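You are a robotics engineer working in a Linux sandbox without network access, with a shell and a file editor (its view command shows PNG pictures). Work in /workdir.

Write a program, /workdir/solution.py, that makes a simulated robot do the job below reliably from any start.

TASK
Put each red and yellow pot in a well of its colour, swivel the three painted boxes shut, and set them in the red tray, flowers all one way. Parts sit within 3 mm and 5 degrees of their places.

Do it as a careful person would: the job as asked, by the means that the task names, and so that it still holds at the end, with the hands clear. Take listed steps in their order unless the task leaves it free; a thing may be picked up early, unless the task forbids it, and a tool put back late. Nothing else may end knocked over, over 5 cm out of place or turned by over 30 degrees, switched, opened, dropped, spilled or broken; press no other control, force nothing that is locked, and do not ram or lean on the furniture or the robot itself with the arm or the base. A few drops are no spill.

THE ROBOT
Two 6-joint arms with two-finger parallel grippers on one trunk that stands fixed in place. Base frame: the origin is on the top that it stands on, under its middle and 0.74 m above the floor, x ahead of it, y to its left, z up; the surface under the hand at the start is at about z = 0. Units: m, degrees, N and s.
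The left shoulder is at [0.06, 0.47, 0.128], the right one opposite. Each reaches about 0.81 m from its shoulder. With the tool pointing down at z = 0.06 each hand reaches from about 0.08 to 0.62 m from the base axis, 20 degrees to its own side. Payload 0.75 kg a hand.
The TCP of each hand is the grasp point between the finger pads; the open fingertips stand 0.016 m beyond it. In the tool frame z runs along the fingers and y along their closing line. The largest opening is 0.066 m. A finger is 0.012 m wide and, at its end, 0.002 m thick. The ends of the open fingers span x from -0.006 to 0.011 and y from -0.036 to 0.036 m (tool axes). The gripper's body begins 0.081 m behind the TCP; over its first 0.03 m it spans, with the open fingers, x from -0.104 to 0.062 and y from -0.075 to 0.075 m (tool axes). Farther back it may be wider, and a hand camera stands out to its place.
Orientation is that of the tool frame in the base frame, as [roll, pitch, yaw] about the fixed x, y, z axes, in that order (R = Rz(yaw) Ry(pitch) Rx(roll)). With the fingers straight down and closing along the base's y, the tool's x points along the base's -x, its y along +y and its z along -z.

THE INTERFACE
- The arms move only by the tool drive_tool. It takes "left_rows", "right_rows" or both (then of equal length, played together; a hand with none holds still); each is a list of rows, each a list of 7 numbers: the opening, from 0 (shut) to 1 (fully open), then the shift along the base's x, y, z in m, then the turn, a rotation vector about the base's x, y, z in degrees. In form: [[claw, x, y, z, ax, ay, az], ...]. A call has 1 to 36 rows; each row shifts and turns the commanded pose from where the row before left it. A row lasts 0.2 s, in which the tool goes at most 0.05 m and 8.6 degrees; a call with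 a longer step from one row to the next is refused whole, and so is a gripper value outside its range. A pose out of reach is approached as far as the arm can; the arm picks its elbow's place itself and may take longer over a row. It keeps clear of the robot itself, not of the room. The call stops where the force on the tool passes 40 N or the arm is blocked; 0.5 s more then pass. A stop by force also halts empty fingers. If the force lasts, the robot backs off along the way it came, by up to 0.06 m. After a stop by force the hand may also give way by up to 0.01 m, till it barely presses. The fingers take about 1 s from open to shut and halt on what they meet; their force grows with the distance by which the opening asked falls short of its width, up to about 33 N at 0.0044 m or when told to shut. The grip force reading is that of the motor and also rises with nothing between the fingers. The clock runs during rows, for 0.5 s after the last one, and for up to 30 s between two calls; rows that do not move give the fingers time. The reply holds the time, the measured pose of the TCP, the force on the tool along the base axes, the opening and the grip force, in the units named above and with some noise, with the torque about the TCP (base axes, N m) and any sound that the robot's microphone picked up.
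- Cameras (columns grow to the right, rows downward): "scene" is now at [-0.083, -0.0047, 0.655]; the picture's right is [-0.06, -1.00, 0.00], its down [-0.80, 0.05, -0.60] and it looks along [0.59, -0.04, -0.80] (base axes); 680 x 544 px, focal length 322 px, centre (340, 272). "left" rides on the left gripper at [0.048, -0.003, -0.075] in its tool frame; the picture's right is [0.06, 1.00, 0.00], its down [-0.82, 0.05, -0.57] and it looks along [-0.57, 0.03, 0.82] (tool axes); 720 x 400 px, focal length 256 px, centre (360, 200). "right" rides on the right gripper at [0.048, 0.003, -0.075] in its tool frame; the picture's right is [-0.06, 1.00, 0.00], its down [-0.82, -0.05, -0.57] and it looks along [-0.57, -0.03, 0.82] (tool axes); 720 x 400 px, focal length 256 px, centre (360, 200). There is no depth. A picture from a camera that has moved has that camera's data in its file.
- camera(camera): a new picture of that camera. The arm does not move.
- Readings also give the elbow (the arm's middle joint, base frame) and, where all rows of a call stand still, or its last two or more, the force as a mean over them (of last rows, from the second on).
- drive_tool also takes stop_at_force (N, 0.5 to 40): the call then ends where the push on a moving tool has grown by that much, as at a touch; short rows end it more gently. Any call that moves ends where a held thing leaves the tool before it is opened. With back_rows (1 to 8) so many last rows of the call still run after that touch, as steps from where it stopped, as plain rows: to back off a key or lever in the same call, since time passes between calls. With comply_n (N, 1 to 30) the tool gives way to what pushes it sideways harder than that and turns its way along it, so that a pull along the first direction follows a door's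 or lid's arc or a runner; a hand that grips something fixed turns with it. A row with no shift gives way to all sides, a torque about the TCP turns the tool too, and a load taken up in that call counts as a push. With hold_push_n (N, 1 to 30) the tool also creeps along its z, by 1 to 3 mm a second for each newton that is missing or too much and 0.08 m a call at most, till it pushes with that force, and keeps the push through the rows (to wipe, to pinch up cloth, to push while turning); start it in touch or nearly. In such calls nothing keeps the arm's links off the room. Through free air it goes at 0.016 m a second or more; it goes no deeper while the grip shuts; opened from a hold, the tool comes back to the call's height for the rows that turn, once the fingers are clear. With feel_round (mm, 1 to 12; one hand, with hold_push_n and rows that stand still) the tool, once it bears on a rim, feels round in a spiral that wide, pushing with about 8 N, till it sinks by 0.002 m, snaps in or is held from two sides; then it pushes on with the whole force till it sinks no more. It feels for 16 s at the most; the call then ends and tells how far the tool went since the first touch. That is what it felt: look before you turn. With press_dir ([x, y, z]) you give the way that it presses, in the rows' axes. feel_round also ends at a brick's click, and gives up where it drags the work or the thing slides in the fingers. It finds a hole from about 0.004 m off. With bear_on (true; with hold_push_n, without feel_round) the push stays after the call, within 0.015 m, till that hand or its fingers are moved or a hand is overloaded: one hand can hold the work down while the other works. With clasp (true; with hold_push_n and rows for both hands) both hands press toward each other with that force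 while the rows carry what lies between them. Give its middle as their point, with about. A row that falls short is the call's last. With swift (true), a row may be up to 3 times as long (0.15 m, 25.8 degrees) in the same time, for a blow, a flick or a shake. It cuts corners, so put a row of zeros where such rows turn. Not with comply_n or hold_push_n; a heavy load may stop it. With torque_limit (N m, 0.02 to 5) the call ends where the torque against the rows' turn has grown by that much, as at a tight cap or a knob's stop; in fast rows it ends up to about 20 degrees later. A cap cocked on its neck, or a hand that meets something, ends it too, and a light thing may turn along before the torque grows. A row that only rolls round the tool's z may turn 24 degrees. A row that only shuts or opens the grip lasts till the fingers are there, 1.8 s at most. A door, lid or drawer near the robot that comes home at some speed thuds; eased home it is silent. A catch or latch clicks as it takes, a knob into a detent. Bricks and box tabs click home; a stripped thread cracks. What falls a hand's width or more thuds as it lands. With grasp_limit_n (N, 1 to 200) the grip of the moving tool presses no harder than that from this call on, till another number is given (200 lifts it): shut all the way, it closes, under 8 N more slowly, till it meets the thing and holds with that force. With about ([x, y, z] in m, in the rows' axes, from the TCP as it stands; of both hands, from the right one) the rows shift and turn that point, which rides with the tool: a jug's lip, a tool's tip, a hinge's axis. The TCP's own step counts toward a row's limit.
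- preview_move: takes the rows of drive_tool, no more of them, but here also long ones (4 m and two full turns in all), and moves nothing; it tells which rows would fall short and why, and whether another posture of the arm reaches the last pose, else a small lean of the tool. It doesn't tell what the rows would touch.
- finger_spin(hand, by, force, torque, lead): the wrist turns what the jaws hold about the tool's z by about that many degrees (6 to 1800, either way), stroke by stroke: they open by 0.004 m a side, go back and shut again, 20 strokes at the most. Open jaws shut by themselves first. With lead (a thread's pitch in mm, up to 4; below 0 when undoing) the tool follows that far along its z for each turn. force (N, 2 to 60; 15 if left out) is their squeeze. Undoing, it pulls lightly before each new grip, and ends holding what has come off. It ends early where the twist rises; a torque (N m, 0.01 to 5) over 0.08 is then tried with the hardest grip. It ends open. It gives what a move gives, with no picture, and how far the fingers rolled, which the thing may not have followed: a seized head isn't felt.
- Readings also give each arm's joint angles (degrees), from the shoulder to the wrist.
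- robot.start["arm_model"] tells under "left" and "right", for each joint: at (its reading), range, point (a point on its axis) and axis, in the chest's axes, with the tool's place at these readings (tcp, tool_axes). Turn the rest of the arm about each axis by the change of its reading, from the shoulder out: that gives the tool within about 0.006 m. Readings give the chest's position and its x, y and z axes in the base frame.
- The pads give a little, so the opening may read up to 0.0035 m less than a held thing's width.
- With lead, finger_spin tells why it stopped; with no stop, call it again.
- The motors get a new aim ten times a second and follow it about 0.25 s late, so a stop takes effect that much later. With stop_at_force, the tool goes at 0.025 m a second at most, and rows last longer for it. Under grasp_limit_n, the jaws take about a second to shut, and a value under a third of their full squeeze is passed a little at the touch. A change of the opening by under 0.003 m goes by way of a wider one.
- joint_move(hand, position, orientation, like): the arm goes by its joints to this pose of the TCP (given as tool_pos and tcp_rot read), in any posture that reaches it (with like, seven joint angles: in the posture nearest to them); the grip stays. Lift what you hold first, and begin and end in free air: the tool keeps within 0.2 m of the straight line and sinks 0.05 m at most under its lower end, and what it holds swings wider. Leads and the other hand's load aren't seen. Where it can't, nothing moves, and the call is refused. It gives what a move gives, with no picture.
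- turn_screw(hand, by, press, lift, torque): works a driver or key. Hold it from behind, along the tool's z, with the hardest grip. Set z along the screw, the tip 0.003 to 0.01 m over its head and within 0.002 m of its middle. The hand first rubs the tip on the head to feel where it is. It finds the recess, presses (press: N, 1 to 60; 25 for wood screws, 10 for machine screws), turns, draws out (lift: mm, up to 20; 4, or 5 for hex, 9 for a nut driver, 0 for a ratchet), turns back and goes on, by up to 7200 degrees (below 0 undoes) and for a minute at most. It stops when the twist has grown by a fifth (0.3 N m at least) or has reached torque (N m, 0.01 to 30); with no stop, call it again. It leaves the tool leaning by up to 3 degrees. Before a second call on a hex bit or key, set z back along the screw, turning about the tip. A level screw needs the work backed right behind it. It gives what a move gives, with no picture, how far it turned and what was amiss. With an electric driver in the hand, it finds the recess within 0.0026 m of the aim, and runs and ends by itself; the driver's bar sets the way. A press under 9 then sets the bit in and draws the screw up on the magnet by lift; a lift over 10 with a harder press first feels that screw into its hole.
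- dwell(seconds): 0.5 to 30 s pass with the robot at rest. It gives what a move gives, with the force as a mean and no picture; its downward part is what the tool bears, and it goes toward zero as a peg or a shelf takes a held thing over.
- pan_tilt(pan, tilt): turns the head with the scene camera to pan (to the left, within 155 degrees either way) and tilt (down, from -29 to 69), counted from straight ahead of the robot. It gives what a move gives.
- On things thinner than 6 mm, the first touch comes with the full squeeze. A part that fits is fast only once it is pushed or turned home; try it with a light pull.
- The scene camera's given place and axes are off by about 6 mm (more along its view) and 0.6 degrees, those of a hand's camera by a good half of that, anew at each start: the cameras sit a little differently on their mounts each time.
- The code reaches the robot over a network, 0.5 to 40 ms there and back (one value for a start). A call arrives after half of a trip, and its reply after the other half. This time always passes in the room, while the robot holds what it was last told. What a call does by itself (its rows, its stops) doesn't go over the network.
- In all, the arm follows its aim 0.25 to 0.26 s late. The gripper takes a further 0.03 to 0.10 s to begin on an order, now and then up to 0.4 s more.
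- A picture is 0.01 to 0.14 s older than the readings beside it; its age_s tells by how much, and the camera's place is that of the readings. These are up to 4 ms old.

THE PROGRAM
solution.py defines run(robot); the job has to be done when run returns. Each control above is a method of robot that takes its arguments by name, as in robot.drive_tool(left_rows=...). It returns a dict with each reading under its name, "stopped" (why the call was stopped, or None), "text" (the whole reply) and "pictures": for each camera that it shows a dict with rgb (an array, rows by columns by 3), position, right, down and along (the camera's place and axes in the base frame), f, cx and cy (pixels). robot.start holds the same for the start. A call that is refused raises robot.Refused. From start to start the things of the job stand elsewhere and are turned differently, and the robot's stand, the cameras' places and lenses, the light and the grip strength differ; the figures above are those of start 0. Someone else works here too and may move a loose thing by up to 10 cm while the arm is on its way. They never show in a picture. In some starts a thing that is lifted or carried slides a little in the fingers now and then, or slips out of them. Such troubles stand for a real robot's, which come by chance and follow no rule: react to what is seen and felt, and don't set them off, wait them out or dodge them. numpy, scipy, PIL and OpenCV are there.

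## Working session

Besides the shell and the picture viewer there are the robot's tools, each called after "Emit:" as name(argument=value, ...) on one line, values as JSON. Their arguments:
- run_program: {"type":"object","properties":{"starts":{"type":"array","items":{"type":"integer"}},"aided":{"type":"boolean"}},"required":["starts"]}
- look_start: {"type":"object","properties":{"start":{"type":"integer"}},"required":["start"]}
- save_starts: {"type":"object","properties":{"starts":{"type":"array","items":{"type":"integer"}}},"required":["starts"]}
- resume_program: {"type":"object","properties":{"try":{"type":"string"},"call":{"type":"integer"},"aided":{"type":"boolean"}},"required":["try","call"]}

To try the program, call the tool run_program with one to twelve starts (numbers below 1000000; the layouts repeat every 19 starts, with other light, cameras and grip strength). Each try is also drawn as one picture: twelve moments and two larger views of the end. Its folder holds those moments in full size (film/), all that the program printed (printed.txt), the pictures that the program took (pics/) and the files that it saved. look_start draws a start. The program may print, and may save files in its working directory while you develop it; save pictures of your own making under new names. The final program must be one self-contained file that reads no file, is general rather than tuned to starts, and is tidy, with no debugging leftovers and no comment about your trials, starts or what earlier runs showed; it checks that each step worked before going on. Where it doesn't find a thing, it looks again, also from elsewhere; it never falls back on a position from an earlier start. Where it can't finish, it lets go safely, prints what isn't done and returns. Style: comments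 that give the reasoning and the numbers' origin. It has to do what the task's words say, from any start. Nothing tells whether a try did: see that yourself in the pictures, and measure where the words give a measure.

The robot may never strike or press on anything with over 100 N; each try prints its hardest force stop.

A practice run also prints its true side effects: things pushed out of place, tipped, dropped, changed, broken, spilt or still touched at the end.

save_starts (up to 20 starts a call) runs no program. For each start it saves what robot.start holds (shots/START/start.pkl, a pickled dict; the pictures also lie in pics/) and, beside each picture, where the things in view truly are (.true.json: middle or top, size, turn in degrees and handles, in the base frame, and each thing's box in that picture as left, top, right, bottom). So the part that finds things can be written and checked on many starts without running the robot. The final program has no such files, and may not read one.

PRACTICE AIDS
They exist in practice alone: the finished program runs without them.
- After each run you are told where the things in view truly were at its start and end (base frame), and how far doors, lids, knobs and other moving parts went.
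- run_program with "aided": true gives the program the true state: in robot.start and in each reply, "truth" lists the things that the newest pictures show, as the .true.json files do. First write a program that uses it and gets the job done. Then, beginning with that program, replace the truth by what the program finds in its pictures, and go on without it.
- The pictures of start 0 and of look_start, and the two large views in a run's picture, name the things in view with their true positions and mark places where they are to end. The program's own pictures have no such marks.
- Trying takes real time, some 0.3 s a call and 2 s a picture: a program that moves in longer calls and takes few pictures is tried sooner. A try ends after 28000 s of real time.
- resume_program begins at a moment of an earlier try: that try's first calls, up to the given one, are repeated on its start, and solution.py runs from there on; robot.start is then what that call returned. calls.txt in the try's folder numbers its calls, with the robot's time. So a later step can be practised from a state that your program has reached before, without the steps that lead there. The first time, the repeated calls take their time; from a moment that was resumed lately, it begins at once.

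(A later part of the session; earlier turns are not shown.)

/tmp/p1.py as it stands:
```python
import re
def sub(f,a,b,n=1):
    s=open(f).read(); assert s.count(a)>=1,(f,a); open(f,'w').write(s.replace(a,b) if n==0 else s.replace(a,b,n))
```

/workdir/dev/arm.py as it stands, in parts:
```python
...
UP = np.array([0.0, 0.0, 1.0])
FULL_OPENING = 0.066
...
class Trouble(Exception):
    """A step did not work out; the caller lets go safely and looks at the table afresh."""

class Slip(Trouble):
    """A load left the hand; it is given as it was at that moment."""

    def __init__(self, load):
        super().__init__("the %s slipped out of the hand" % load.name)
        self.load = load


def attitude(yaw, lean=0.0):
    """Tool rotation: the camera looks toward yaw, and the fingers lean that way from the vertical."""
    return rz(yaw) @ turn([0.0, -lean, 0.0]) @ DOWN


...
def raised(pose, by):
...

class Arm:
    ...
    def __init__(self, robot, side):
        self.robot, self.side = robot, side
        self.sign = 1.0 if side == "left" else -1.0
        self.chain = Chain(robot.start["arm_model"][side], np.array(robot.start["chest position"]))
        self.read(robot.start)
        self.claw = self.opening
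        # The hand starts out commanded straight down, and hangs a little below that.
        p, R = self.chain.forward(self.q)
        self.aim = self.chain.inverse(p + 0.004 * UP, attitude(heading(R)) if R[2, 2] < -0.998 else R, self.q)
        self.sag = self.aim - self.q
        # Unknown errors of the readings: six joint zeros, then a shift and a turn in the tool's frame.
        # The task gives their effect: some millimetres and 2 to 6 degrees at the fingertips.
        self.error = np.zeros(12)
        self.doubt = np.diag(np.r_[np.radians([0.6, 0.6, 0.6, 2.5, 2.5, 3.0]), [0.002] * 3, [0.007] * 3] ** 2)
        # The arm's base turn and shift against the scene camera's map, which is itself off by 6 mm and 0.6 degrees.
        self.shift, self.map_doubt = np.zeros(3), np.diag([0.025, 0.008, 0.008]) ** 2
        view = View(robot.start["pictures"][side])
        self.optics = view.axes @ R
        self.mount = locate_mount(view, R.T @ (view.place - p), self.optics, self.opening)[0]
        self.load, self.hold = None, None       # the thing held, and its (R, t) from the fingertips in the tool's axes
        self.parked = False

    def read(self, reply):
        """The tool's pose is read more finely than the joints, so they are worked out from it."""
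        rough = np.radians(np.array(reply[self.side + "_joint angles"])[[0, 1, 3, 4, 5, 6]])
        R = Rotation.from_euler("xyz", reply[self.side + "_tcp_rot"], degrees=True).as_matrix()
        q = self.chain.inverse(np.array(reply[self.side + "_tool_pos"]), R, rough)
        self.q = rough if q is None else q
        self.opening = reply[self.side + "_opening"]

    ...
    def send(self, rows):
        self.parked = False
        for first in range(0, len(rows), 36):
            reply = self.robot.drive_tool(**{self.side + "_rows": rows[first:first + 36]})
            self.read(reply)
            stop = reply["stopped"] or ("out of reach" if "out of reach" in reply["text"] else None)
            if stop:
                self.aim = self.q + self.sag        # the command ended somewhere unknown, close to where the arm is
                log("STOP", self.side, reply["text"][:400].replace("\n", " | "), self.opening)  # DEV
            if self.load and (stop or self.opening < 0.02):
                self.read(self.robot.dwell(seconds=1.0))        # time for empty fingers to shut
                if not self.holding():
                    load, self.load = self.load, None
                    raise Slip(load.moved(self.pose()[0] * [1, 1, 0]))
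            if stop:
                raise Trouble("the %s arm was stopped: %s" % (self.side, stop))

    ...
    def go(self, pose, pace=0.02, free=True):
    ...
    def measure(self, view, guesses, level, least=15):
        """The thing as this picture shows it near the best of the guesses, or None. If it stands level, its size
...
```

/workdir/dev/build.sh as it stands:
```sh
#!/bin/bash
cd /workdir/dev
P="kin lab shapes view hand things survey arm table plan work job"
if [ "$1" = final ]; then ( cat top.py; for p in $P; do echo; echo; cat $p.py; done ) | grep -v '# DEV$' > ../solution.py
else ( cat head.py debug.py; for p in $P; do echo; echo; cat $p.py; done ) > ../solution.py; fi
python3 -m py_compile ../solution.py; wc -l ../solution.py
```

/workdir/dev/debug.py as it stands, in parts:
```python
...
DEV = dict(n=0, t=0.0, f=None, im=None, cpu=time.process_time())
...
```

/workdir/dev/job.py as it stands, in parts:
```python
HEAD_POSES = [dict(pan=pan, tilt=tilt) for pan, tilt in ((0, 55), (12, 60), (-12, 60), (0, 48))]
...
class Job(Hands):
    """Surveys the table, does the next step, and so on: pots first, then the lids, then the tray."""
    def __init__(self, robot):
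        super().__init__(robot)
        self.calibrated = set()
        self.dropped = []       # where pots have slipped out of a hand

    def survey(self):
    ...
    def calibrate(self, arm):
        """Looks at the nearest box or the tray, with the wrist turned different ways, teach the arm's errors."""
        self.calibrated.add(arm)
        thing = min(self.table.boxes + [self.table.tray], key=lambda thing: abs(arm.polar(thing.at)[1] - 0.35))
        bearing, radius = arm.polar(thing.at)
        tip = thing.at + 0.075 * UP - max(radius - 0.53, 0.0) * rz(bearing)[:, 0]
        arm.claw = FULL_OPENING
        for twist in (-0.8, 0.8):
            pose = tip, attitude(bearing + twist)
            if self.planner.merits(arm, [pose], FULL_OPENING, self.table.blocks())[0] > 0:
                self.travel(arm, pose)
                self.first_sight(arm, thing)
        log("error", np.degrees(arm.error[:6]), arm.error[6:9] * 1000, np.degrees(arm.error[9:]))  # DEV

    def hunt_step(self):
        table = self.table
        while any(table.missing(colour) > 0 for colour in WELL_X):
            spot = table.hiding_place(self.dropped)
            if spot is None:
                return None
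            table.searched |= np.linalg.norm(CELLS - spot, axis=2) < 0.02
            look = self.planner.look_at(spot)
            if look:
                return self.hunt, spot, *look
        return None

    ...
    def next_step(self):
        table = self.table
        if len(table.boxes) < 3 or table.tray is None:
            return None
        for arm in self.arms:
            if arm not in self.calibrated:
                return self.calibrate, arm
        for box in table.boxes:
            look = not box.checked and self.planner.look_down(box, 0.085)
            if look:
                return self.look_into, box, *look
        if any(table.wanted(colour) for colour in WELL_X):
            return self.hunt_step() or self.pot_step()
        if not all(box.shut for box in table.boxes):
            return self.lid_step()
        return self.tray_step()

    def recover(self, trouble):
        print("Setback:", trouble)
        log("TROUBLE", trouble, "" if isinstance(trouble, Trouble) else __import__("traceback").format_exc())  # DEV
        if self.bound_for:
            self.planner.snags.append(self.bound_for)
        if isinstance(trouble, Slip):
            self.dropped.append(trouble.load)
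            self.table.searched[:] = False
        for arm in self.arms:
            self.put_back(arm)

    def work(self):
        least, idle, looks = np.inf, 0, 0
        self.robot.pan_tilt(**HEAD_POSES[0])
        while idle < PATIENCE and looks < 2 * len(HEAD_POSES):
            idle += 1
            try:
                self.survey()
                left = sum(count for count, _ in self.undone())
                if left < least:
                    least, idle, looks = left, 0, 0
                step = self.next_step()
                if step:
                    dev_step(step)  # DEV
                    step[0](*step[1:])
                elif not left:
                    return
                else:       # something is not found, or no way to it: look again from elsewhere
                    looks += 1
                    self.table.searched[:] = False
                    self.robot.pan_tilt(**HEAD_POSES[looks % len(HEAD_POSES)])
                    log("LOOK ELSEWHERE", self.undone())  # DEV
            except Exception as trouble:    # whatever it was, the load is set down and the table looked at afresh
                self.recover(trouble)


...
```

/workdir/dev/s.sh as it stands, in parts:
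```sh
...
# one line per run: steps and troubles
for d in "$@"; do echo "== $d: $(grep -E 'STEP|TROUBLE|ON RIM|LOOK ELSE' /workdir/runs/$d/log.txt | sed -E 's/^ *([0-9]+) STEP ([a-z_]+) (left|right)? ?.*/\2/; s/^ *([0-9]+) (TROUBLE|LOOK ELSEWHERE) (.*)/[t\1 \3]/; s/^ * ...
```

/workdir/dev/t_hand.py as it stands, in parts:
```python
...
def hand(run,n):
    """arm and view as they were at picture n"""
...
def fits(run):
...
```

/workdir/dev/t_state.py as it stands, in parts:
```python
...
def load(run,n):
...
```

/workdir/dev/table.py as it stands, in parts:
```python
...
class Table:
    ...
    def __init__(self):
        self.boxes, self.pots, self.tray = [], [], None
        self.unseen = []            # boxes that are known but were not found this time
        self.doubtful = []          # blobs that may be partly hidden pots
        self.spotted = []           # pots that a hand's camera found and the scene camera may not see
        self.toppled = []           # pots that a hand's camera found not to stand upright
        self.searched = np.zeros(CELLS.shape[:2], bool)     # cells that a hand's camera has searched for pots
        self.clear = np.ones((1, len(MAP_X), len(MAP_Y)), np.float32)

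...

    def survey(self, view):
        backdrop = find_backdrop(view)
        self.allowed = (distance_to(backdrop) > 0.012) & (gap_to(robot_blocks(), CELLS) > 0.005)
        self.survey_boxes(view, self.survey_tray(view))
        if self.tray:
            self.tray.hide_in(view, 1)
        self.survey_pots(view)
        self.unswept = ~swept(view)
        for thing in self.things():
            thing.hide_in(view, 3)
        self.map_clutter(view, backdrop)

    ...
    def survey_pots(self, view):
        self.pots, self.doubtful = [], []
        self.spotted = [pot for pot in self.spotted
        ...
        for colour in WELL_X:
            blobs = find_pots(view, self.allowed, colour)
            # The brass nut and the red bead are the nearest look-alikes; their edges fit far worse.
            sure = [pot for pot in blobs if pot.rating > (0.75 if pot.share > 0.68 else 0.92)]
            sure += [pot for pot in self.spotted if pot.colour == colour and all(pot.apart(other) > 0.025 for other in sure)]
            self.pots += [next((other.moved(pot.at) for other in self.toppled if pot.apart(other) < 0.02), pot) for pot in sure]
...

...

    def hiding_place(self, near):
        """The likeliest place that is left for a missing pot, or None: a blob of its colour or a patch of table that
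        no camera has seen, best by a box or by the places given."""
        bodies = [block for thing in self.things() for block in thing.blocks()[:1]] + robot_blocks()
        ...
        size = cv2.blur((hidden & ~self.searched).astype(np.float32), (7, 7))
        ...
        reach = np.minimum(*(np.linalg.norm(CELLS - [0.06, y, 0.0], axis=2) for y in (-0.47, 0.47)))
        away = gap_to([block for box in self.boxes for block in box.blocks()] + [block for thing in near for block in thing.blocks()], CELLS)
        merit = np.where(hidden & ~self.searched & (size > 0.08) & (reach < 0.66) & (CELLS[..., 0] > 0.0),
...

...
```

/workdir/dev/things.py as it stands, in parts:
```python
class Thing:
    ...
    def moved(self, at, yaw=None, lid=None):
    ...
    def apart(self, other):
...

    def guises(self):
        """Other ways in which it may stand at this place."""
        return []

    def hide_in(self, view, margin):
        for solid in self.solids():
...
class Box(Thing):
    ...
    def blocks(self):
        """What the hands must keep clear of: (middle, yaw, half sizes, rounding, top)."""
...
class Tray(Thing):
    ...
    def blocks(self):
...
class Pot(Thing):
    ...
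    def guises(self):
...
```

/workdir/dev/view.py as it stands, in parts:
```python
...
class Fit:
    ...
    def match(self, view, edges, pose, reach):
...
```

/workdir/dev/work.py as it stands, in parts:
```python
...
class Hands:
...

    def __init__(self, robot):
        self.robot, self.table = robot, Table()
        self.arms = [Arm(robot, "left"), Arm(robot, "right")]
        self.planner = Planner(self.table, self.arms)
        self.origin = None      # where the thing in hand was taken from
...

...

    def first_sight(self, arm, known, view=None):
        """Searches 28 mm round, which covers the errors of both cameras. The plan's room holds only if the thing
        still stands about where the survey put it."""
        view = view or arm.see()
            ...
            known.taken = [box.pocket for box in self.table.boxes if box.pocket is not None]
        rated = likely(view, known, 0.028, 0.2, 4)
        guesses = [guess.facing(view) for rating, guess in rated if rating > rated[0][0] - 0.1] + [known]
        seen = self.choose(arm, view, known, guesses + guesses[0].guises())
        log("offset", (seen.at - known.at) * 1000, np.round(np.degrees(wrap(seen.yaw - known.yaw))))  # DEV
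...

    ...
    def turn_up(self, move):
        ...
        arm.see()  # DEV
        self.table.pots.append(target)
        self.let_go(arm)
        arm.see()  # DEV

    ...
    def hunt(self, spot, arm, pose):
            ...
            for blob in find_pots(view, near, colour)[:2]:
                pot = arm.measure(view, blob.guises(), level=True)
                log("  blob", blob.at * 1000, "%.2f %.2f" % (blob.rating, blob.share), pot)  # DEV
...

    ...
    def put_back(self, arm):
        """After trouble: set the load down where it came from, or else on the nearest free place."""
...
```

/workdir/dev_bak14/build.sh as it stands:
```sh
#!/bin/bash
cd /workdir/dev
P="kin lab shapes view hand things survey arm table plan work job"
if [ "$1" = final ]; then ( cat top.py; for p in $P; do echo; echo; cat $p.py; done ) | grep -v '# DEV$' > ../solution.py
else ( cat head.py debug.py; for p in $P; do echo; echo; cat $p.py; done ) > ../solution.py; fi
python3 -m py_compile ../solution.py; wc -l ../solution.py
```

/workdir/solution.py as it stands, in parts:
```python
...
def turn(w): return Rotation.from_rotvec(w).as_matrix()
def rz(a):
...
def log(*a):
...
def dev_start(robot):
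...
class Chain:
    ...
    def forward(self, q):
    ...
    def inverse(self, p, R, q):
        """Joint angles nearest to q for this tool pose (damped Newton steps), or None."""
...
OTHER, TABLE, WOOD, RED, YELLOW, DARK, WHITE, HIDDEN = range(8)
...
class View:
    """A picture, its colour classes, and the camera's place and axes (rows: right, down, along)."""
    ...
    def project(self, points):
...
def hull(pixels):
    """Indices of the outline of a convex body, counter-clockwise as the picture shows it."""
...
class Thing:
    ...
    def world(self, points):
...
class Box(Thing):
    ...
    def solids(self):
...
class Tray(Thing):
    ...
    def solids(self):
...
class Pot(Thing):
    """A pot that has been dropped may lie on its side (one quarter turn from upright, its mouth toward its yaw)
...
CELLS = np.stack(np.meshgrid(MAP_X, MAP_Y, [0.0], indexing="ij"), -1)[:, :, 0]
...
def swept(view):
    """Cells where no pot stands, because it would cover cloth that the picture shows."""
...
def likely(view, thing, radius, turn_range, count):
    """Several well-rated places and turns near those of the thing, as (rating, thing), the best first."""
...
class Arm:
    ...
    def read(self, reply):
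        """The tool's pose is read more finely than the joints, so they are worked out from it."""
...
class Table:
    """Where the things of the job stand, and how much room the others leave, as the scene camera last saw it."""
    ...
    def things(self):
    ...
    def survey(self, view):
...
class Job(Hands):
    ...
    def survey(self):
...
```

```bash
cd /workdir/dev; cat > t_show.py <<'EOF'
import sys,json,os,glob; os.chdir('/tmp'); exec(open('/workdir/solution.py').read())
ims=[]
for s in sys.argv[1:]:
    S=pickle.load(open(f'/workdir/shots/{s}/start.pkl','rb')); v=View(S['pictures']['scene']); tb=Table(); tb.survey(v)
    im=cv2.resize(v.rgb.astype('u1')[...,::-1],None,fx=2,fy=2,interpolation=cv2.INTER_CUBIC).copy()
    for t in tb.things():
        for so in t.solids():
            p=v.project(t.world(so)); cv2.polylines(im,[np.rint((p[hull(p)]+.5)*2-.5).astype('i4')],True,(255,255,0),1)
    print(s,' '.join('%s(%.0f,%.0f l%.0f|%.2f %.2f)'%(t.name[0],*t.at[:2]*1000,np.degrees(t.lid),t.rating,t.share) for t in tb.things()))
    ims.append(im[340:780,300:1060])
while len(ims)%2: ims.append(ims[0]*0)
cv2.imwrite('/workdir/v/a.png',np.vstack([np.hstack(ims[i:i+2]) for i in range(0,len(ims),2)]))
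EOF
python3 t_show.py 221 229 249 219 251 216
```

```text
221 b(149,185 l130|0.96 0.78) b(375,260 l131|0.95 0.77) r(166,-351 l0|1.00 0.92) r(154,94 l0|1.00 0.99) r(185,-134 l0|1.00 1.00) y(456,-144 l0|1.00 0.97) y(453,-51 l0|0.99 1.00) y(448,-305 l0|0.99 0.99) t(327,15 l0|1.00 0.91)
229 b(89,191 l133|0.99 0.65) b(218,354 l130|0.94 0.63) b(403,-222 l132|0.93 0.63) r(160,2 l0|0.98 0.87) r(293,-150 l0|0.96 0.90) r(390,14 l0|0.91 0.99) y(126,-264 l0|1.00 1.00) y(192,-106 l0|0.99 0.99) y(211,139 l0|0.97 1.00) t(362,248 l0|0.91 0.69)
249 b(156,-276 l130|0.97 0.61) b(183,229 l132|0.97 0.60) b(506,311 l130|0.90 0.62) r(315,-123 l0|0.94 0.85) r(420,-10 l0|0.88 0.85) r(376,-307 l0|0.88 0.95) y(227,-356 l0|0.99 0.90) y(187,-9 l0|0.97 0.99) y(88,-78 l0|0.96 0.99) t(310,46 l0|0.99 0.75)
219 b(467,-306 l131|0.91 0.70) b(355,255 l130|0.93 0.66) b(212,263 l133|0.94 0.62) r(215,-379 l0|0.99 0.96) r(431,19 l0|0.96 0.92) r(394,129 l0|0.91 0.91) y(34,-145 l0|1.00 1.00) y(230,-228 l0|0.99 1.00) y(329,-157 l0|0.98 1.00) y(251,-435 l0|0.81 0.69) t(191,56 l0|1.00 0.73)
251 b(220,-2 l131|0.98 0.82) b(438,347 l129|0.91 0.72) b(431,-174 l129|0.83 0.64) r(220,90 l0|1.00 0.85) r(453,12 l0|0.97 0.85) y(84,-93 l0|1.00 1.00) y(197,-276 l0|1.00 0.99) t(382,124 l0|1.00 0.75)
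216 b(207,324 l131|0.96 0.73) b(438,307 l131|0.91 0.65) b(405,-187 l128|0.90 0.60) r(123,-192 l0|1.00 0.92) r(145,-288 l0|1.00 0.88) r(298,-140 l0|1.00 0.86) y(74,-71 l0|1.00 0.99) y(476,5 l0|1.00 0.93) t(287,89 l0|1.00 0.79)
```

View /workdir/v/a.png

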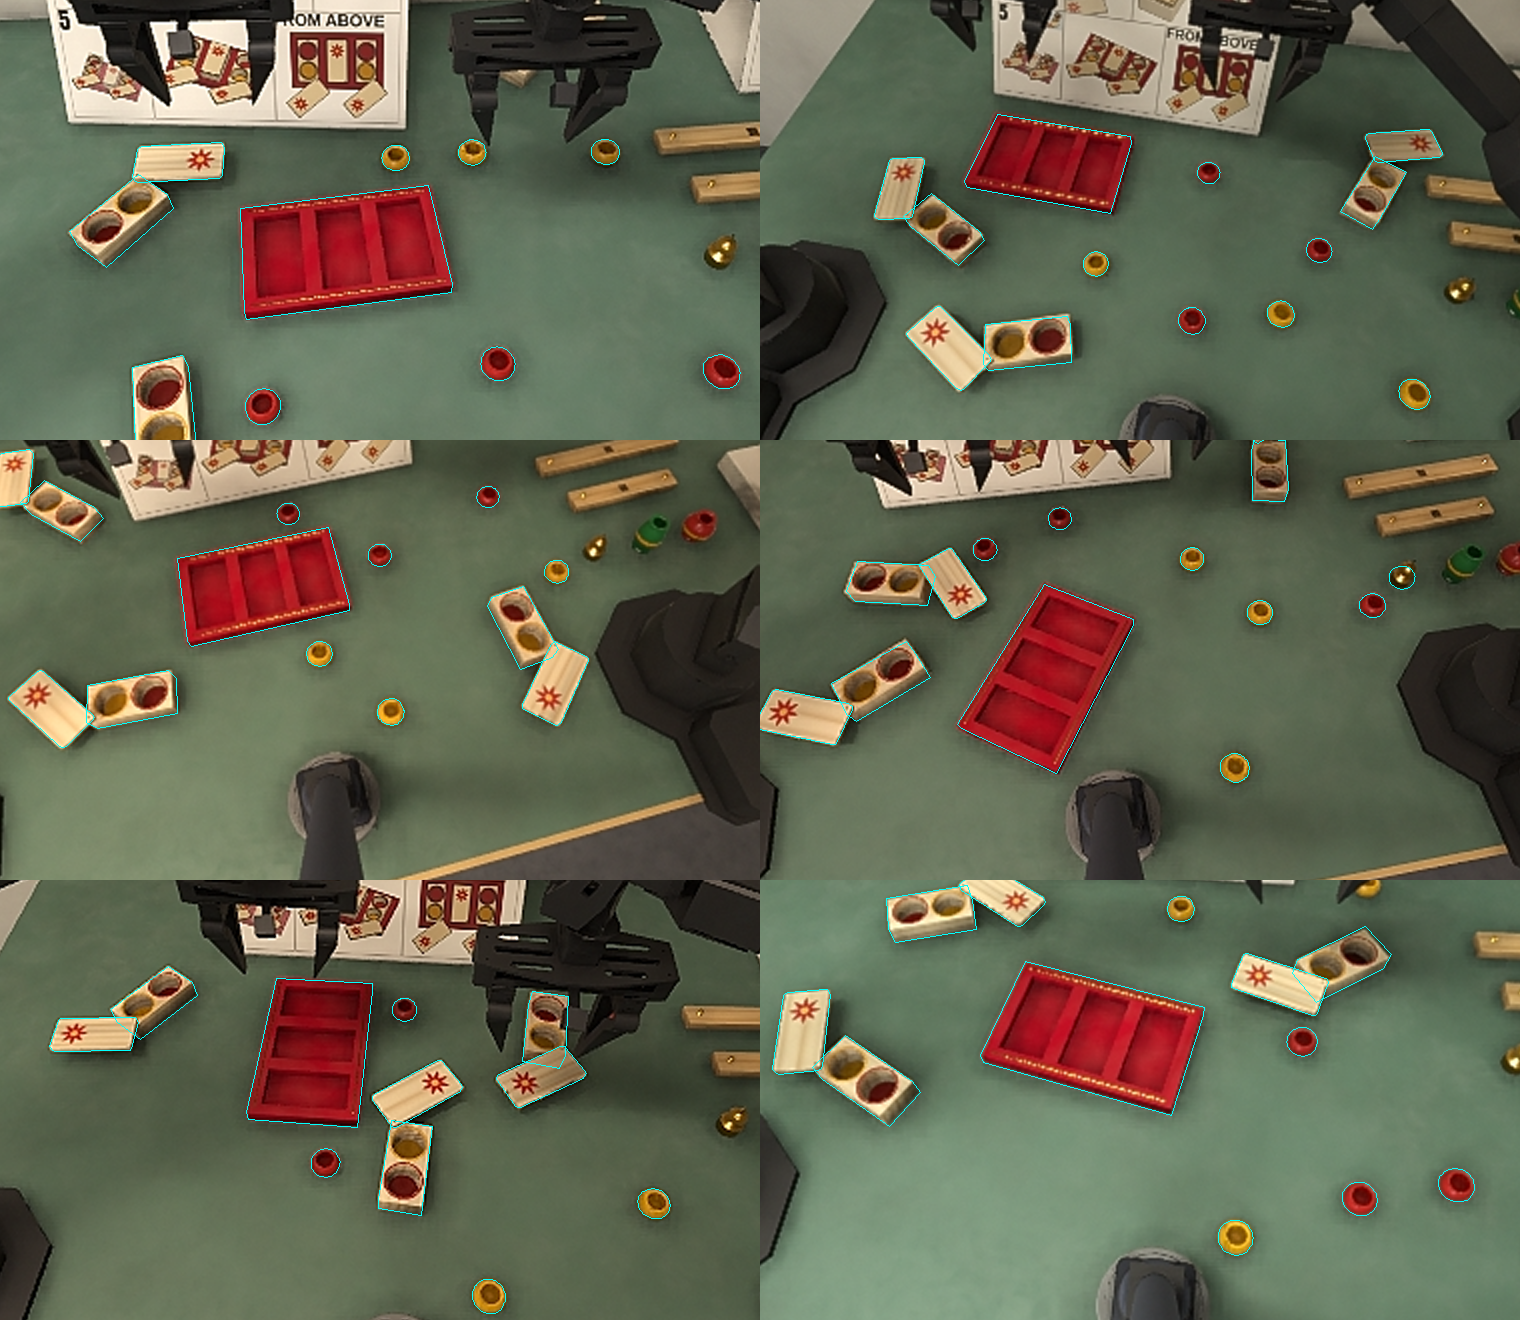

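```bash
cd /workdir/dev; cat > t_all2.py <<'EOF'
import sys,json,os,glob; os.chdir('/tmp'); exec(open('/workdir/solution.py').read())
from multiprocessing import Pool
def one(s):
    S=pickle.load(open(f'/workdir/shots/{s}/start.pkl','rb')); T=json.load(open(f'/workdir/shots/{s}/pics/000_scene.true.json')); T=T if isinstance(T,list) else T.get('things',T)
    tb=Table(); tb.survey(View(S['pictures']['scene'])); out=[]
    for t in tb.things()+tb.doubtful:
        c=[x for x in T if 'lid' not in x['name'] and (t.round or t.name in x['name'])]
        x=min(c,key=lambda x:np.linalg.norm(np.array(x['centre'][:2])-t.at[:2]))
        out.append((s,t.name,x['name'],t.at[:2],np.array(x['centre'][:2]),t.rating,t.share,t in tb.doubtful))
    return out
if __name__=='__main__':
    R=sum(Pool(2).map(one,sorted(int(d) for d in os.listdir('/workdir/shots'))),[]); pickle.dump(R,open('/tmp/all2.pkl','wb'))
EOF
OMP_NUM_THREADS=1 python3 t_all2.py; cat > /tmp/an.py <<'EOF'
import pickle,numpy as np
np.set_printoptions(precision=2,suppress=True,linewidth=180)
R=pickle.load(open('/tmp/all2.pkl','rb'))
E={}
for s,n,tn,a,b,r,sh,d in R:
    if n in tn and not d: E.setdefault(s,[]).append((a-b)*1000)
mx=np.array([np.linalg.norm(e,axis=1).max() for e in E.values()]); sp=np.array([np.linalg.norm(e-np.mean(e,0),axis=1).max() for e in E.values()])
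print('max err pct',np.percentile(mx,[50,75,90,95,100]),'spread',np.percentile(sp,[50,90,100]),[s for s,m in zip(E,mx) if m>21])
real=np.array([(r,sh,d) for s,n,tn,a,b,r,sh,d in R if 'pot' in n and n==tn and np.linalg.norm(a-b)<.035])
print('real rating',np.percentile(real[:,0],[0,1,3,10,50]),'share',np.percentile(real[:,1],[0,1,3,10,50]),len(real),real[:,2].sum())
print('lowest real',real[np.argsort(real[:,0]+real[:,1])[:22]].T)
fake=sorted([(round(r+sh,2),round(float(r),2),round(sh,2),tn,s) for s,n,tn,a,b,r,sh,d in R if 'pot' in n and n!=tn],reverse=True)
print(fake[:12])
EOF
python3 /tmp/an.py; python3 -c "
import json
T=json.load(open('/workdir/shots/219/pics/000_scene.true.json')); T=T if isinstance(T,list) else T.get('things',T)
for x in T:
    if 'nut' in x['name'] or 'bead' in x['name'] or 'cup' in x['name']: print({k:x[k] for k in x if k!='box'})"
```

```text
max err pct [10.7  15.62 19.97 23.31 27.  ] spread [ 4.56  9.57 16.5 ] [211, 229, 236, 242, 246, 249, 255]
real rating [0.48 0.66 0.88 0.94 1.  ] share [0.23 0.67 0.77 0.83 0.94] 463 9.0
lowest real [[0.48 0.55 0.83 0.83 0.78 0.63 0.63 0.64 0.92 0.67 0.8  0.9  0.98 1.   0.94 0.84 1.   0.88 0.99 0.96 0.97 0.97]
 [0.26 0.23 0.51 0.55 0.61 1.   1.   1.   0.74 1.   0.89 0.79 0.72 0.71 0.77 0.88 0.72 0.85 0.74 0.78 0.76 0.77]
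 [1.   1.   1.   1.   1.   1.   1.   1.   0.   1.   0.   0.   0.   0.   0.   0.   0.   0.   0.   0.   0.   0.  ]]
[(np.float64(1.53), 0.88, 0.65, 'brass top nut', 226), (np.float64(1.51), 0.84, 0.66, 'brass top nut', 206), (np.float64(1.51), 0.83, 0.68, 'brass top nut', 204), (np.float64(1.5), 0.81, 0.69, 'brass top nut', 219), (np.float64(1.46), 0.84, 0.62, 'brass top nut', 251), (np.float64(1.44), 0.8, 0.64, 'brass top nut', 233), (np.float64(1.43), 0.8, 0.62, 'brass top nut', 242), (np.float64(1.43), 0.8, 0.62, 'brass top nut', 229), (np.float64(1.42), 0.84, 0.58, 'brass top nut', 212), (np.float64(1.41), 0.88, 0.53, 'brass top nut', 223), (np.float64(1.41), 0.86, 0.54, 'brass top nut', 231), (np.float64(1.41), 0.84, 0.57, 'brass top nut', 252)]
{'name': 'brass top nut', 'centre': [0.248, -0.43, 0.023], 'size': [0.027, 0.027, 0.046], 'yaw': -90.0, 'tilt': 0, 'foot_top_z': [0.0, 0.046]}
{'name': 'green bead', 'centre': [0.243, -0.505, 0.028], 'size': [0.036, 0.036, 0.055], 'yaw': -90.0, 'tilt': 0, 'foot_top_z': [0.0, 0.055]}
```

```bash
cd /workdir/dev; cat > /tmp/e5.py <<'EOF'
exec(open('/tmp/p1.py').read())
sub('table.py','''            # The brass nut and the red bead are the nearest look-alikes; their edges fit far worse.
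            sure = [pot for pot in blobs if pot.rating > (0.75 if pot.share > 0.68 else 0.92)]
''','''            # The brass nut is the nearest look-alike: its rating stays under 0.9, and under 1.55 with its share added.
            sure = [pot for pot in blobs if pot.rating > (0.75 if pot.rating + pot.share > 1.64 else 0.95)]
''')
s=open('arm.py').read()
a=s.index("        # Unknown errors of the readings"); b=s.index("        view = View(robot.start")
block=s[a:b]
s=s[:a]+"        self.forget()\n"+s[b:]
s=s.replace("    def read(self, reply):",'''    def forget(self):
        """Start afresh with what the hand's camera is to teach."""
        self.calibrated, self.setbacks = False, 0
'''+block+"\n    def read(self, reply):")
open('arm.py','w').write(s)
sub('work.py','''    def first_sight(self, arm, known, view=None):
        """Searches 28 mm round, which covers the errors of both cameras. The plan's room holds only if the thing
        still stands about where the survey put it."""''','''    def first_sight(self, arm, known, view=None):
        """Searches as far round as the errors of both cameras can put the thing: 28 mm once the arm is calibrated.
        The plan's room holds only if the thing still stands about where the survey put it."""''')
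sub('work.py',"likely(view, known, 0.028, 0.2, 4)","likely(view, known, 0.028 if arm.calibrated else 0.052, 0.2, 4)")
sub('job.py',"        self.calibrated = set()\n","")
sub('job.py',"        self.calibrated.add(arm)\n","")
sub('job.py',"""        log("error", np.deg""","""        arm.calibrated = True
        log("error", np.deg""")
sub('job.py',"if arm not in self.calibrated:","if not arm.calibrated:")
sub('job.py','''        if self.bound_for:
            self.planner.snags.append(self.bound_for)
''','''        if self.bound_for:
            self.planner.snags.append(self.bound_for)
            self.bound_for[0].setbacks += 1
''')
sub('job.py','''            self.put_back(arm)
''','''            self.put_back(arm)
            if arm.setbacks >= 4:       # with no progress between them, a wrong fit may have spoilt its calibration
                arm.forget()
''')
sub('job.py','''                    least, idle, looks = left, 0, 0
''','''                    least, idle, looks = left, 0, 0
                    for arm in self.arms:
                        arm.setbacks = 0
''')
EOF
python3 /tmp/e5.py; ./build.sh; cat > exp_nut.py <<'EOF'


def run(robot):
    dev_start(robot)
    job = Job(robot); robot.pan_tilt(**HEAD_POSES[0]); job.survey(); arm = job.arms[1]; job.calibrate(arm)
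    T = robot.camera(camera="scene")["truth"]
    for name, colour in (("brass top nut", YELLOW), ("red bead", RED), ("yellow pot", YELLOW), ("red pot", RED)):
        c = [x for x in T if x["name"] == name]
        if not c: continue
        at = np.array(min(c, key=lambda x: x["centre"][1])["centre"]) * [1, 1, 0]
        for yaw, lean, back in ((0, 0, 0), (-1.0, 0, 0), (1.0, 0.2, 0), (-0.3, 0, 0.06)):
            pose = (at + 0.075 * UP - back * rz(yaw)[:, 0], attitude(yaw, lean))
            try:
                arm.go(raised(arm.pose(), 0.1 - arm.pose()[0][2])); arm.go(raised(pose, 0.03), 0.04); arm.go(pose)
            except Trouble: continue
            try:
                seen = job.first_sight(arm, Pot(at, colour)); print(name, "share %.2f quarters %d" % (seen.share, seen.quarters))
            except Trouble as t: print(name, "rejected")
EOF
cat exp_nut.py >> ../solution.py
```

```text
2129 ../solution.py
```

Emit:
run_program(starts=[219,226,229,249], aided=true)

```text
start 219: the program ran to its end; ended at 106 s after 56 calls; force stops 0; side effects: none; picture: runs/019_start219/film.png
truly, at the start (base frame, m): red gift tray middle [0.191, 0.051, 0.008], turned -34.0 degrees; painted pine box middle [0.213, 0.252, 0.013], turned -61.0 degrees; yellow pot middle [0.323, -0.157, 0.009], turned 157.0 degrees; red pot middle [0.389, 0.12, 0.009], turned -174.0 degrees; painted pine box middle [0.35, 0.246, 0.013], turned 76.0 degrees; yellow pot middle [0.227, -0.226, 0.009], turned 13.0 degrees; red pot middle [0.425, 0.013, 0.009], turned -86.0 degrees; painted pine box middle [0.455, -0.301, 0.013], turned 166.0 degrees; yellow pot middle [0.036, -0.144, 0.009], turned -86.0 degrees; red pot middle [0.213, -0.375, 0.009],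 turned 129.0 degrees; painted swivel lid middle [0.326, 0.16, 0.03], turned to 130.0 degrees (shut 0.0, open 135.0); gift set leaflet middle [0.579, 0.048, 0.133], turned -92.0 degrees; painted swivel lid middle [0.173, 0.331, 0.03], turned to 130.0 degrees (shut 0.0, open 135.0); painted swivel lid middle [0.54, -0.326, 0.03], turned to 130.0 degrees (shut 0.0, open 135.0); brass top nut middle [0.248, -0.43, 0.023], turned -90.0 degrees; green bead middle [0.243, -0.505, 0.028], turned -90.0 degrees
truly, at the end (base frame, m): red gift tray middle [0.191, 0.051, 0.008], turned -34.0 degrees; painted pine box middle [0.213, 0.252, 0.013], turned -61.0 degrees; yellow pot middle [0.323, -0.157, 0.009], turned 157.0 degrees; red pot middle [0.389, 0.12, 0.009], turned -174.0 degrees; painted pine box middle [0.35, 0.246, 0.013], turned 76.0 degrees; yellow pot middle [0.227, -0.226, 0.009], turned 13.0 degrees; red pot middle [0.425, 0.013, 0.009], turned -86.0 degrees; painted pine box middle [0.455, -0.301, 0.013], turned 166.0 degrees; yellow pot middle [0.036, -0.144, 0.009], turned -86.0 degrees; red pot middle [0.213, -0.375, 0.009], turned 129.0 degrees; brass top nut middle [0.248, -0.43, 0.023], turned -90.0 degrees; green bead middle [0.243, -0.505, 0.028], turned -90.0 degrees; red bead middle [0.243, -0.585, 0.02], turned -90.0 degrees; short lamp arm middle [0.338, -0.515, 0.012], turned -88.0 degrees; painted swivel lid middle [0.173, 0.331, 0.03], turned to 130.0 degrees (shut 0.0, open 135.0); long lamp arm middle [0.413, -0.525, 0.012], turned -88.0 degrees
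truly, parts that move: painted swivel lid turns from 0 (shut) to 135 (open) degrees: 130 at the start, 130 to 130 on the way, 130 at the end; painted swivel lid turns from 0 (shut) to 135 (open) degrees: 130 at the start, 130 to 130 on the way, 130 at the end; painted swivel lid turns from 0 (shut) to 135 (open) degrees: 130 at the start, 130 to 130 on the way, 130 at the end; painted swivel lid turns from 0 (shut) to 135 (open) degrees: 130 at the start, 130 to 130 on the way, 130 at the end
brass top nut rejected
brass top nut rejected
brass top nut rejected
brass top nut share 0.65 quarters 1
yellow pot share 0.99 quarters 0
yellow pot share 0.99 quarters 0
yellow pot share 1.00 quarters 0
yellow pot share 1.00 quarters 0
red pot share 1.00 quarters 0
red pot share 0.93 quarters 0
red pot share 0.99 quarters 0

start 226: the program ran to its end; ended at 107 s after 57 calls; force stops 0; side effects: none; picture: runs/019_start226/film.png
truly, at the start (base frame, m): red gift tray middle [0.39, 0.184, 0.008], turned -75.0 degrees; painted pine box middle [0.227, 0.449, 0.013], turned 127.0 degrees; yellow pot middle [0.214, 0.09, 0.009], turned -62.0 degrees; red pot middle [0.416, -0.07, 0.009], turned 60.0 degrees; painted pine box middle [0.453, 0.414, 0.013], turned 64.0 degrees; yellow pot middle [0.401, 0.026, 0.009], turned 176.0 degrees; red pot middle [0.088, -0.036, 0.009], turned 107.0 degrees; painted pine box middle [0.259, -0.039, 0.013], turned 103.0 degrees; yellow pot middle [0.374, -0.258, 0.009], turned 50.0 degrees; red pot middle [0.296, -0.19, 0.009], turned 161.0 degrees; painted swivel lid middle [0.276, -0.125, 0.03], turned to 130.0 degrees (shut 0.0, open 135.0); painted swivel lid middle [0.412, 0.335, 0.03], turned to 130.0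 degrees (shut 0.0, open 135.0); painted swivel lid middle [0.278, 0.377, 0.03], turned to 130.0 degrees (shut 0.0, open 135.0); gift set leaflet middle [0.607, 0.032, 0.133], turned -94.0 degrees; brass top nut middle [0.298, -0.33, 0.023], turned -90.0 degrees; green bead middle [0.293, -0.405, 0.028], turned -90.0 degrees
truly, at the end (base frame, m): red gift tray middle [0.39, 0.184, 0.008], turned -75.0 degrees; painted pine box middle [0.227, 0.449, 0.013], turned 127.0 degrees; yellow pot middle [0.214, 0.09, 0.009], turned -62.0 degrees; red pot middle [0.416, -0.07, 0.009], turned 60.0 degrees; painted pine box middle [0.453, 0.414, 0.013], turned 64.0 degrees; yellow pot middle [0.401, 0.026, 0.009], turned 176.0 degrees; red pot middle [0.088, -0.036, 0.009], turned 107.0 degrees; painted pine box middle [0.259, -0.039, 0.013], turned 103.0 degrees; yellow pot middle [0.374, -0.258, 0.009], turned 50.0 degrees; red pot middle [0.296, -0.19, 0.009], turned 161.0 degrees; painted swivel lid middle [0.276, -0.125, 0.03], turned to 130.0 degrees (shut 0.0, open 135.0); brass top nut middle [0.298, -0.33, 0.023], turned -90.0 degrees; green bead middle [0.293, -0.405, 0.028], turned -90.0 degrees; painted swivel lid middle [0.278, 0.377, 0.03], turned to 130.0 degrees (shut 0.0, open 135.0); short lamp arm middle [0.388, -0.415, 0.012], turned -88.0 degrees; painted swivel lid middle [0.412, 0.335, 0.03], turned to 130.0 degrees (shut 0.0, open 135.0)
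truly, parts that move: painted swivel lid turns from 0 (shut) to 135 (open) degrees: 130 at the start, 130 to 130 on the way, 130 at the end; painted swivel lid turns from 0 (shut) to 135 (open) degrees: 130 at the start, 130 to 130 on the way, 130 at the end; painted swivel lid turns from 0 (shut) to 135 (open) degrees: 130 at the start, 130 to 130 on the way, 130 at the end; painted swivel lid turns from 0 (shut) to 135 (open) degrees: 130 at the start, 130 to 130 on the way, 130 at the end
brass top nut rejected
brass top nut rejected
brass top nut rejected
brass top nut share 0.63 quarters 1
yellow pot share 0.91 quarters 0
yellow pot share 0.91 quarters 0
yellow pot share 0.94 quarters 0
yellow pot share 1.00 quarters 0
red pot share 0.97 quarters 0
red pot share 0.96 quarters 0
red pot share 0.99 quarters 0
red pot share 1.00 quarters 0

start 229: the program ran to its end; ended at 106 s after 57 calls; force stops 0; side effects: none; picture: runs/019_start229/film.png
truly, at the start (base frame, m): red gift tray middle [0.35, 0.225, 0.008], turned -91.0 degrees; painted pine box middle [0.084, 0.176, 0.013], turned -71.0 degrees; yellow pot middle [0.11, -0.266, 0.009], turned 53.0 degrees; red pot middle [0.372, -0.001, 0.009], turned 60.0 degrees; painted pine box middle [0.208, 0.329, 0.013], turned -118.0 degrees; yellow pot middle [0.2, 0.123, 0.009], turned -24.0 degrees; red pot middle [0.148, -0.008, 0.009], turned -137.0 degrees; painted pine box middle [0.377, -0.23, 0.013], turned 155.0 degrees; yellow pot middle [0.177, -0.113, 0.009], turned 99.0 degrees; red pot middle [0.275, -0.158, 0.009], turned -102.0 degrees; painted swivel lid middle [0.252, 0.406, 0.03], turned to 130.0 degrees (shut 0.0, open 135.0); gift set leaflet middle [0.559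, 0.141, 0.133], turned -91.0 degrees; painted swivel lid middle [0.457, -0.269, 0.03], turned to 130.0 degrees (shut 0.0, open 135.0); painted swivel lid middle [0.058, 0.26, 0.03], turned to 130.0 degrees (shut 0.0, open 135.0); brass top nut middle [0.248, -0.33, 0.023], turned -90.0 degrees; green bead middle [0.243, -0.405, 0.028], turned -90.0 degrees
truly, at the end (base frame, m): red gift tray middle [0.35, 0.225, 0.008], turned -91.0 degrees; painted pine box middle [0.084, 0.176, 0.013], turned -71.0 degrees; yellow pot middle [0.11, -0.266, 0.009], turned 53.0 degrees; red pot middle [0.372, -0.001, 0.009], turned 60.0 degrees; painted pine box middle [0.208, 0.329, 0.013], turned -118.0 degrees; yellow pot middle [0.2, 0.123, 0.009], turned -24.0 degrees; red pot middle [0.148, -0.008, 0.009], turned -137.0 degrees; painted pine box middle [0.377, -0.23, 0.013], turned 155.0 degrees; yellow pot middle [0.177, -0.113, 0.009], turned 99.0 degrees; red pot middle [0.275, -0.158, 0.009], turned -102.0 degrees; brass top nut middle [0.248, -0.33, 0.023], turned -90.0 degrees; painted swivel lid middle [0.252, 0.406, 0.03], turned to 130.0 degrees (shut 0.0, open 135.0); green bead middle [0.243, -0.405, 0.028], turned -90.0 degrees; painted swivel lid middle [0.457, -0.269, 0.03], turned to 130.0 degrees (shut 0.0, open 135.0); short lamp arm middle [0.338, -0.415, 0.012], turned -88.0 degrees; red bead middle [0.243, -0.485, 0.02], turned -90.0 degrees
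truly, parts that move: painted swivel lid turns from 0 (shut) to 135 (open) degrees: 130 at the start, 130 to 130 on the way, 130 at the end; painted swivel lid turns from 0 (shut) to 135 (open) degrees: 130 at the start, 130 to 130 on the way, 130 at the end; painted swivel lid turns from 0 (shut) to 135 (open) degrees: 130 at the start, 130 to 130 on the way, 130 at the end; painted swivel lid turns from 0 (shut) to 135 (open) degrees: 130 at the start, 130 to 130 on the way, 130 at the end
brass top nut rejected
brass top nut rejected
brass top nut rejected
brass top nut share 0.65 quarters 1
yellow pot share 0.96 quarters 0
yellow pot share 0.94 quarters 0
yellow pot share 0.96 quarters 0
yellow pot share 0.97 quarters 0
red pot share 0.97 quarters 0
red pot share 0.96 quarters 0
red pot share 0.93 quarters 0
red pot share 0.99 quarters 0

start 249: the program ran to its end; ended at 112 s after 56 calls; force stops 0; side effects: none; picture: runs/019_start249/film.png
truly, at the start (base frame, m): red gift tray middle [0.307, 0.034, 0.008], turned -90.0 degrees; painted pine box middle [0.179, 0.211, 0.013], turned -92.0 degrees; yellow pot middle [0.227, -0.363, 0.009], turned -24.0 degrees; red pot middle [0.313, -0.132, 0.009], turned -106.0 degrees; painted pine box middle [0.489, 0.29, 0.013], turned -135.0 degrees; yellow pot middle [0.185, -0.02, 0.009], turned 177.0 degrees; red pot middle [0.413, -0.021, 0.009], turned 57.0 degrees; painted pine box middle [0.158, -0.284, 0.013], turned 6.0 degrees; yellow pot middle [0.089, -0.089, 0.009], turned 69.0 degrees; red pot middle [0.374, -0.315, 0.009], turned 28.0 degrees; gift set leaflet middle [0.559, -0.012, 0.133], turned -89.0 degrees; painted swivel lid middle [0.185, 0.3, 0.03], turned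 to 130.0 degrees (shut 0.0, open 135.0); painted swivel lid middle [0.069, -0.29, 0.03], turned to 130.0 degrees (shut 0.0, open 135.0); brass top nut middle [0.248, -0.43, 0.023], turned -90.0 degrees; painted swivel lid middle [0.553, 0.35, 0.03], turned to 130.0 degrees (shut 0.0, open 135.0); green bead middle [0.243, -0.505, 0.028], turned -90.0 degrees
truly, at the end (base frame, m): red gift tray middle [0.307, 0.034, 0.008], turned -90.0 degrees; painted pine box middle [0.179, 0.211, 0.013], turned -92.0 degrees; yellow pot middle [0.227, -0.363, 0.009], turned -24.0 degrees; red pot middle [0.313, -0.132, 0.009], turned -106.0 degrees; painted pine box middle [0.489, 0.29, 0.013], turned -135.0 degrees; yellow pot middle [0.185, -0.02, 0.009], turned 177.0 degrees; red pot middle [0.413, -0.021, 0.009], turned 57.0 degrees; painted pine box middle [0.158, -0.284, 0.013], turned 6.0 degrees; yellow pot middle [0.089, -0.089, 0.009], turned 69.0 degrees; red pot middle [0.374, -0.315, 0.009], turned 28.0 degrees; brass top nut middle [0.248, -0.43, 0.023], turned -90.0 degrees; green bead middle [0.243, -0.505, 0.028], turned -90.0 degrees; short lamp arm middle [0.338, -0.515, 0.012], turned -88.0 degrees; long lamp arm middle [0.413, -0.525, 0.012], turned -88.0 degrees; painted swivel lid middle [0.069, -0.29, 0.03], turned to 130.0 degrees (shut 0.0, open 135.0); painted swivel lid middle [0.185, 0.3, 0.03], turned to 130.0 degrees (shut 0.0, open 135.0)
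truly, parts that move: painted swivel lid turns from 0 (shut) to 135 (open) degrees: 130 at the start, 130 to 130 on the way, 130 at the end; painted swivel lid turns from 0 (shut) to 135 (open) degrees: 130 at the start, 130 to 130 on the way, 130 at the end; painted swivel lid turns from 0 (shut) to 135 (open) degrees: 130 at the start, 130 to 130 on the way, 130 at the end; painted swivel lid turns from 0 (shut) to 135 (open) degrees: 130 at the start, 130 to 130 on the way, 130 at the end
red bead share 1.00 quarters 2
red bead share 0.91 quarters 2
red bead rejected
red bead rejected
yellow pot share 1.00 quarters 0
yellow pot share 0.99 quarters 0
yellow pot share 1.00 quarters 0
red pot share 0.93 quarters 0
red pot share 0.96 quarters 0
red pot share 0.96 quarters 0
red pot share 1.00 quarters 0
```

```bash
cd /workdir/dev; ./build.sh; cat > /tmp/tn.py <<'EOF'
exec(open('/workdir/dev/t_hand.py').read())
Pot.least_share=0
for run in ['019_start219','019_start226','019_start229','019_start249']:
    F=[f for f in fits(run) if 'pot' in f[1]][:4]; out=[]
    for n,name,sh,cnt,x in F:
        a,v,r=hand(run,n); col=RED if 'red' in name else YELLOW
        k=Pot([x[0]/1000,x[1]/1000,0],col); g=[q for _,q in likely(v,k,0.028,0.2,4)]+[k]
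        s=a.measure(v,g,True,0); out.append('%s %.2f->%.2f'%(name,sh,s.share if s else 0))
    print(run,out)
# real upright pots in earlier runs
sh=[(f[2],run,f[0]) for run in sorted(os.listdir('/workdir/runs')) if run[:3] in('013','014','015') for f in fits(run) if re.match(r'(red|yellow) pot(-L)?$',f[1]) and f[4][7]<1.0 and f[2]>0.05]
print(len(sh),sorted(sh)[:14])
EOF
python3 /tmp/tn.py
```

```text
2129 ../solution.py
019_start219 ['yellow pot-Q-Q-L 0.55->0.36', 'yellow pot-Q-Q-L 0.50->0.34', 'yellow pot-Q 0.50->0.34', 'yellow pot-Q-L 0.65->0.28']
019_start226 ['yellow pot-Q-Q 0.43->0.41', 'yellow pot-Q-Q-L 0.48->0.36', 'yellow pot-Q 0.50->0.30', 'yellow pot-Q-L 0.63->0.31']
019_start229 ['yellow pot-Q 0.48->0.37', 'yellow pot-Q 0.48->0.34', 'yellow pot-Q 0.52->0.26', 'yellow pot-Q-L 0.65->0.45']
019_start249 ['red pot-Q-Q-L 1.00->0.40', 'red pot-Q-Q-L 0.91->0.36', 'red pot-Q 0.35->0.44', 'red pot-Q 0.39->0.27']
368 [(0.31, '013_start36', 48), (0.33, '013_start36', 41), (0.64, '013_start36', 45), (0.69, '013_start36', 23), (0.71, '013_start36', 47), (0.73, '013_start36', 59), (0.73, '015_start35', 10), (0.76, '013_start28', 60), (0.76, '013_start36', 52), (0.77, '013_start23', 19), (0.77, '014_start31', 26), (0.77, '014_start31', 29), (0.77, '015_start30', 10), (0.78, '015_start26', 45)]
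```

```bash
cd /workdir/dev; cat > /tmp/e6.py <<'EOF'
exec(open('/tmp/p1.py').read())
sub('things.py','''    def guises(self):
        """Other ways in which it may stand at this place."""
        return []

''','')
sub('things.py','''    def guises(self):
        return [Pot(self.at, self.colour, quarters) for quarters in (0, 2)] + [
            Pot(self.at, self.colour, 1, yaw) for yaw in np.radians(np.arange(0, 360, 22.5))]

''','')
sub('table.py','''        self.searched =''','''        self.mishaps = []           # places where a load was lost or put down in an unknown way
        self.strangers = None       # the doubtful blobs of the first survey
        self.searched =''')
sub('table.py','''    def survey(self, view):''','''    def guises(self, thing):
        """Other ways in which a pot may lie at its place. The lamp's nut and beads could pass for toppled pots,
        so these count only near a mishap, and not where something has stood from the start."""
        if not (thing.round and any(np.linalg.norm(place - thing.at) < 0.25 for place in self.mishaps)
                and all(thing.apart(other) > 0.03 for other in self.strangers)):
            return []
        return [Pot(thing.at, thing.colour, quarters) for quarters in (0, 2)] + [
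            Pot(thing.at, thing.colour, 1, yaw) for yaw in np.radians(np.arange(0, 360, 22.5))]

    def survey(self, view):''')
sub('table.py','''        self.unswept = ~swept(view)
''','''        if self.strangers is None:
            self.strangers = self.doubtful
        self.unswept = ~swept(view)
''')
sub('table.py','''    def hiding_place(self, near):''','''    def hiding_place(self):''')
sub('table.py','''best by a box or by the places given."""''','''best by a box or by a mishap."""''')
sub('table.py','''[block for thing in near for block in thing.blocks()], CELLS)''','''[Pot(place, RED).blocks()[0] for place in self.mishaps], CELLS)''')
sub('work.py',"guesses + guesses[0].guises())","guesses + self.table.guises(guesses[0]))")
sub('work.py',"arm.measure(view, blob.guises(), level=True)","arm.measure(view, [blob] + table.guises(blob), level=True)")
sub('work.py','''        self.table.pots.append(target)
''','''        self.table.pots.append(target)
        self.table.mishaps.append(target.at)
''')
sub('job.py','''        self.dropped = []       # where pots have slipped out of a hand
''','')
sub('job.py','''    def __init__(self, robot):
        super().__init__(robot)

''','')
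sub('job.py',"table.hiding_place(self.dropped)","table.hiding_place()")
s=open('job.py').read()
a=s.index("        if self.bound_for:"); b=s.index("        for arm in self.arms:\n            self.put_back")
s=s[:a]+'''        if self.bound_for:
            arm = self.bound_for[0]
            arm.setbacks += 1
            self.planner.snags.append(self.bound_for)
            if self.origin and not arm.load:        # what it had taken may now lie anywhere near
                self.table.mishaps.append(arm.pose()[0] * [1, 1, 0])
                self.table.searched[:] = False
'''+s[b:]
s=s.replace("            idle += 1\n","            idle, self.origin = idle + 1, None\n")
open('job.py','w').write(s)
s=open('arm.py').read()
a=s.index("class Slip("); b=s.index("def attitude")
s=s[:a]+s[b:]
s=s.replace('''raise Slip(load.moved(self.pose()[0] * [1, 1, 0]))''','''raise Trouble("the %s slipped out of the %s hand" % (load.name, self.side))''')
s=s.replace('''        self.parked = False
        for first in range(0, len(rows), 36):''','''        self.parked = False
        rows = dev_sabotage(self, rows)  # DEV
        for first in range(0, len(rows), 36):''')
open('arm.py','w').write(s)
open('debug.py','a').write('''SABOTAGE = {}
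DEV['rng'] = np.random.default_rng(sum(map(ord, os.getcwd())) * 7919)
def dev_sabotage(arm, rows):
    """open the jaws for a moment in the middle of a carry"""
    kind = arm.load and ('pot' if arm.load.round else 'box')
    if not kind or len(rows) < 12 or DEV['rng'].random() > SABOTAGE.get(kind, 0) or DEV.get('drops', 0) >= SABOTAGE.get('most', 3): return rows
    DEV['drops'] = DEV.get('drops', 0) + 1
    k = int(DEV['rng'].integers(2, len(rows) - 4)); rest = np.array(rows[k + 3:])
    log('SABOTAGE', kind, k, len(rows)); wide = min((arm.load.width + 0.012) / FULL_OPENING, 1.0)
    p, R = arm.chain.forward(arm.aim)
    for r in rest[::-1]: p, R = p - r[1:4], turn(-np.radians(r[4:])) @ R
    arm.aim = arm.chain.inverse(p, R, arm.aim)
    return rows[:k] + [[wide] + r[1:] for r in rows[k:k + 3]] + [[wide] + [0.0] * 6] * 2 + [[0.0] * 7]
''')
EOF
python3 /tmp/e6.py; grep -n "Slip" *.py | grep -v "^exp\|^t_"; ./build.sh; echo "SABOTAGE.update(pot=0.4, box=0.3, most=3)" >> ../solution.py; sed -i 's/STEP|TROUBLE|ON RIM|LOOK ELSE/STEP|TROUBLE|ON RIM|LOOK ELSE|SABOTAGE/; s/RIM\\1\//RIM\\1\/; s\/^ *([0-9]+) SABOTAGE.*\/DROP\\1\//' s.sh; cat s.sh
```

```text
2138 ../solution.py
#!/bin/bash
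# one line per run: steps and troubles
for d in "$@"; do echo "== $d: $(grep -E 'STEP|TROUBLE|ON RIM|LOOK ELSE|SABOTAGE' /workdir/runs/$d/log.txt | sed -E 's/^ *([0-9]+) STEP ([a-z_]+) (left|right)? ?.*/\2/; s/^ *([0-9]+) (TROUBLE|LOOK ELSEWHERE) (.*)/[t\1 \3]/; s/^ *([0-9]+) ON RIM.*/RIM\1/; s/^ *([0-9]+) SABOTAGE.*/DROP\1/' | cut -c1-70 | tr '\n' ' ')"; done
```

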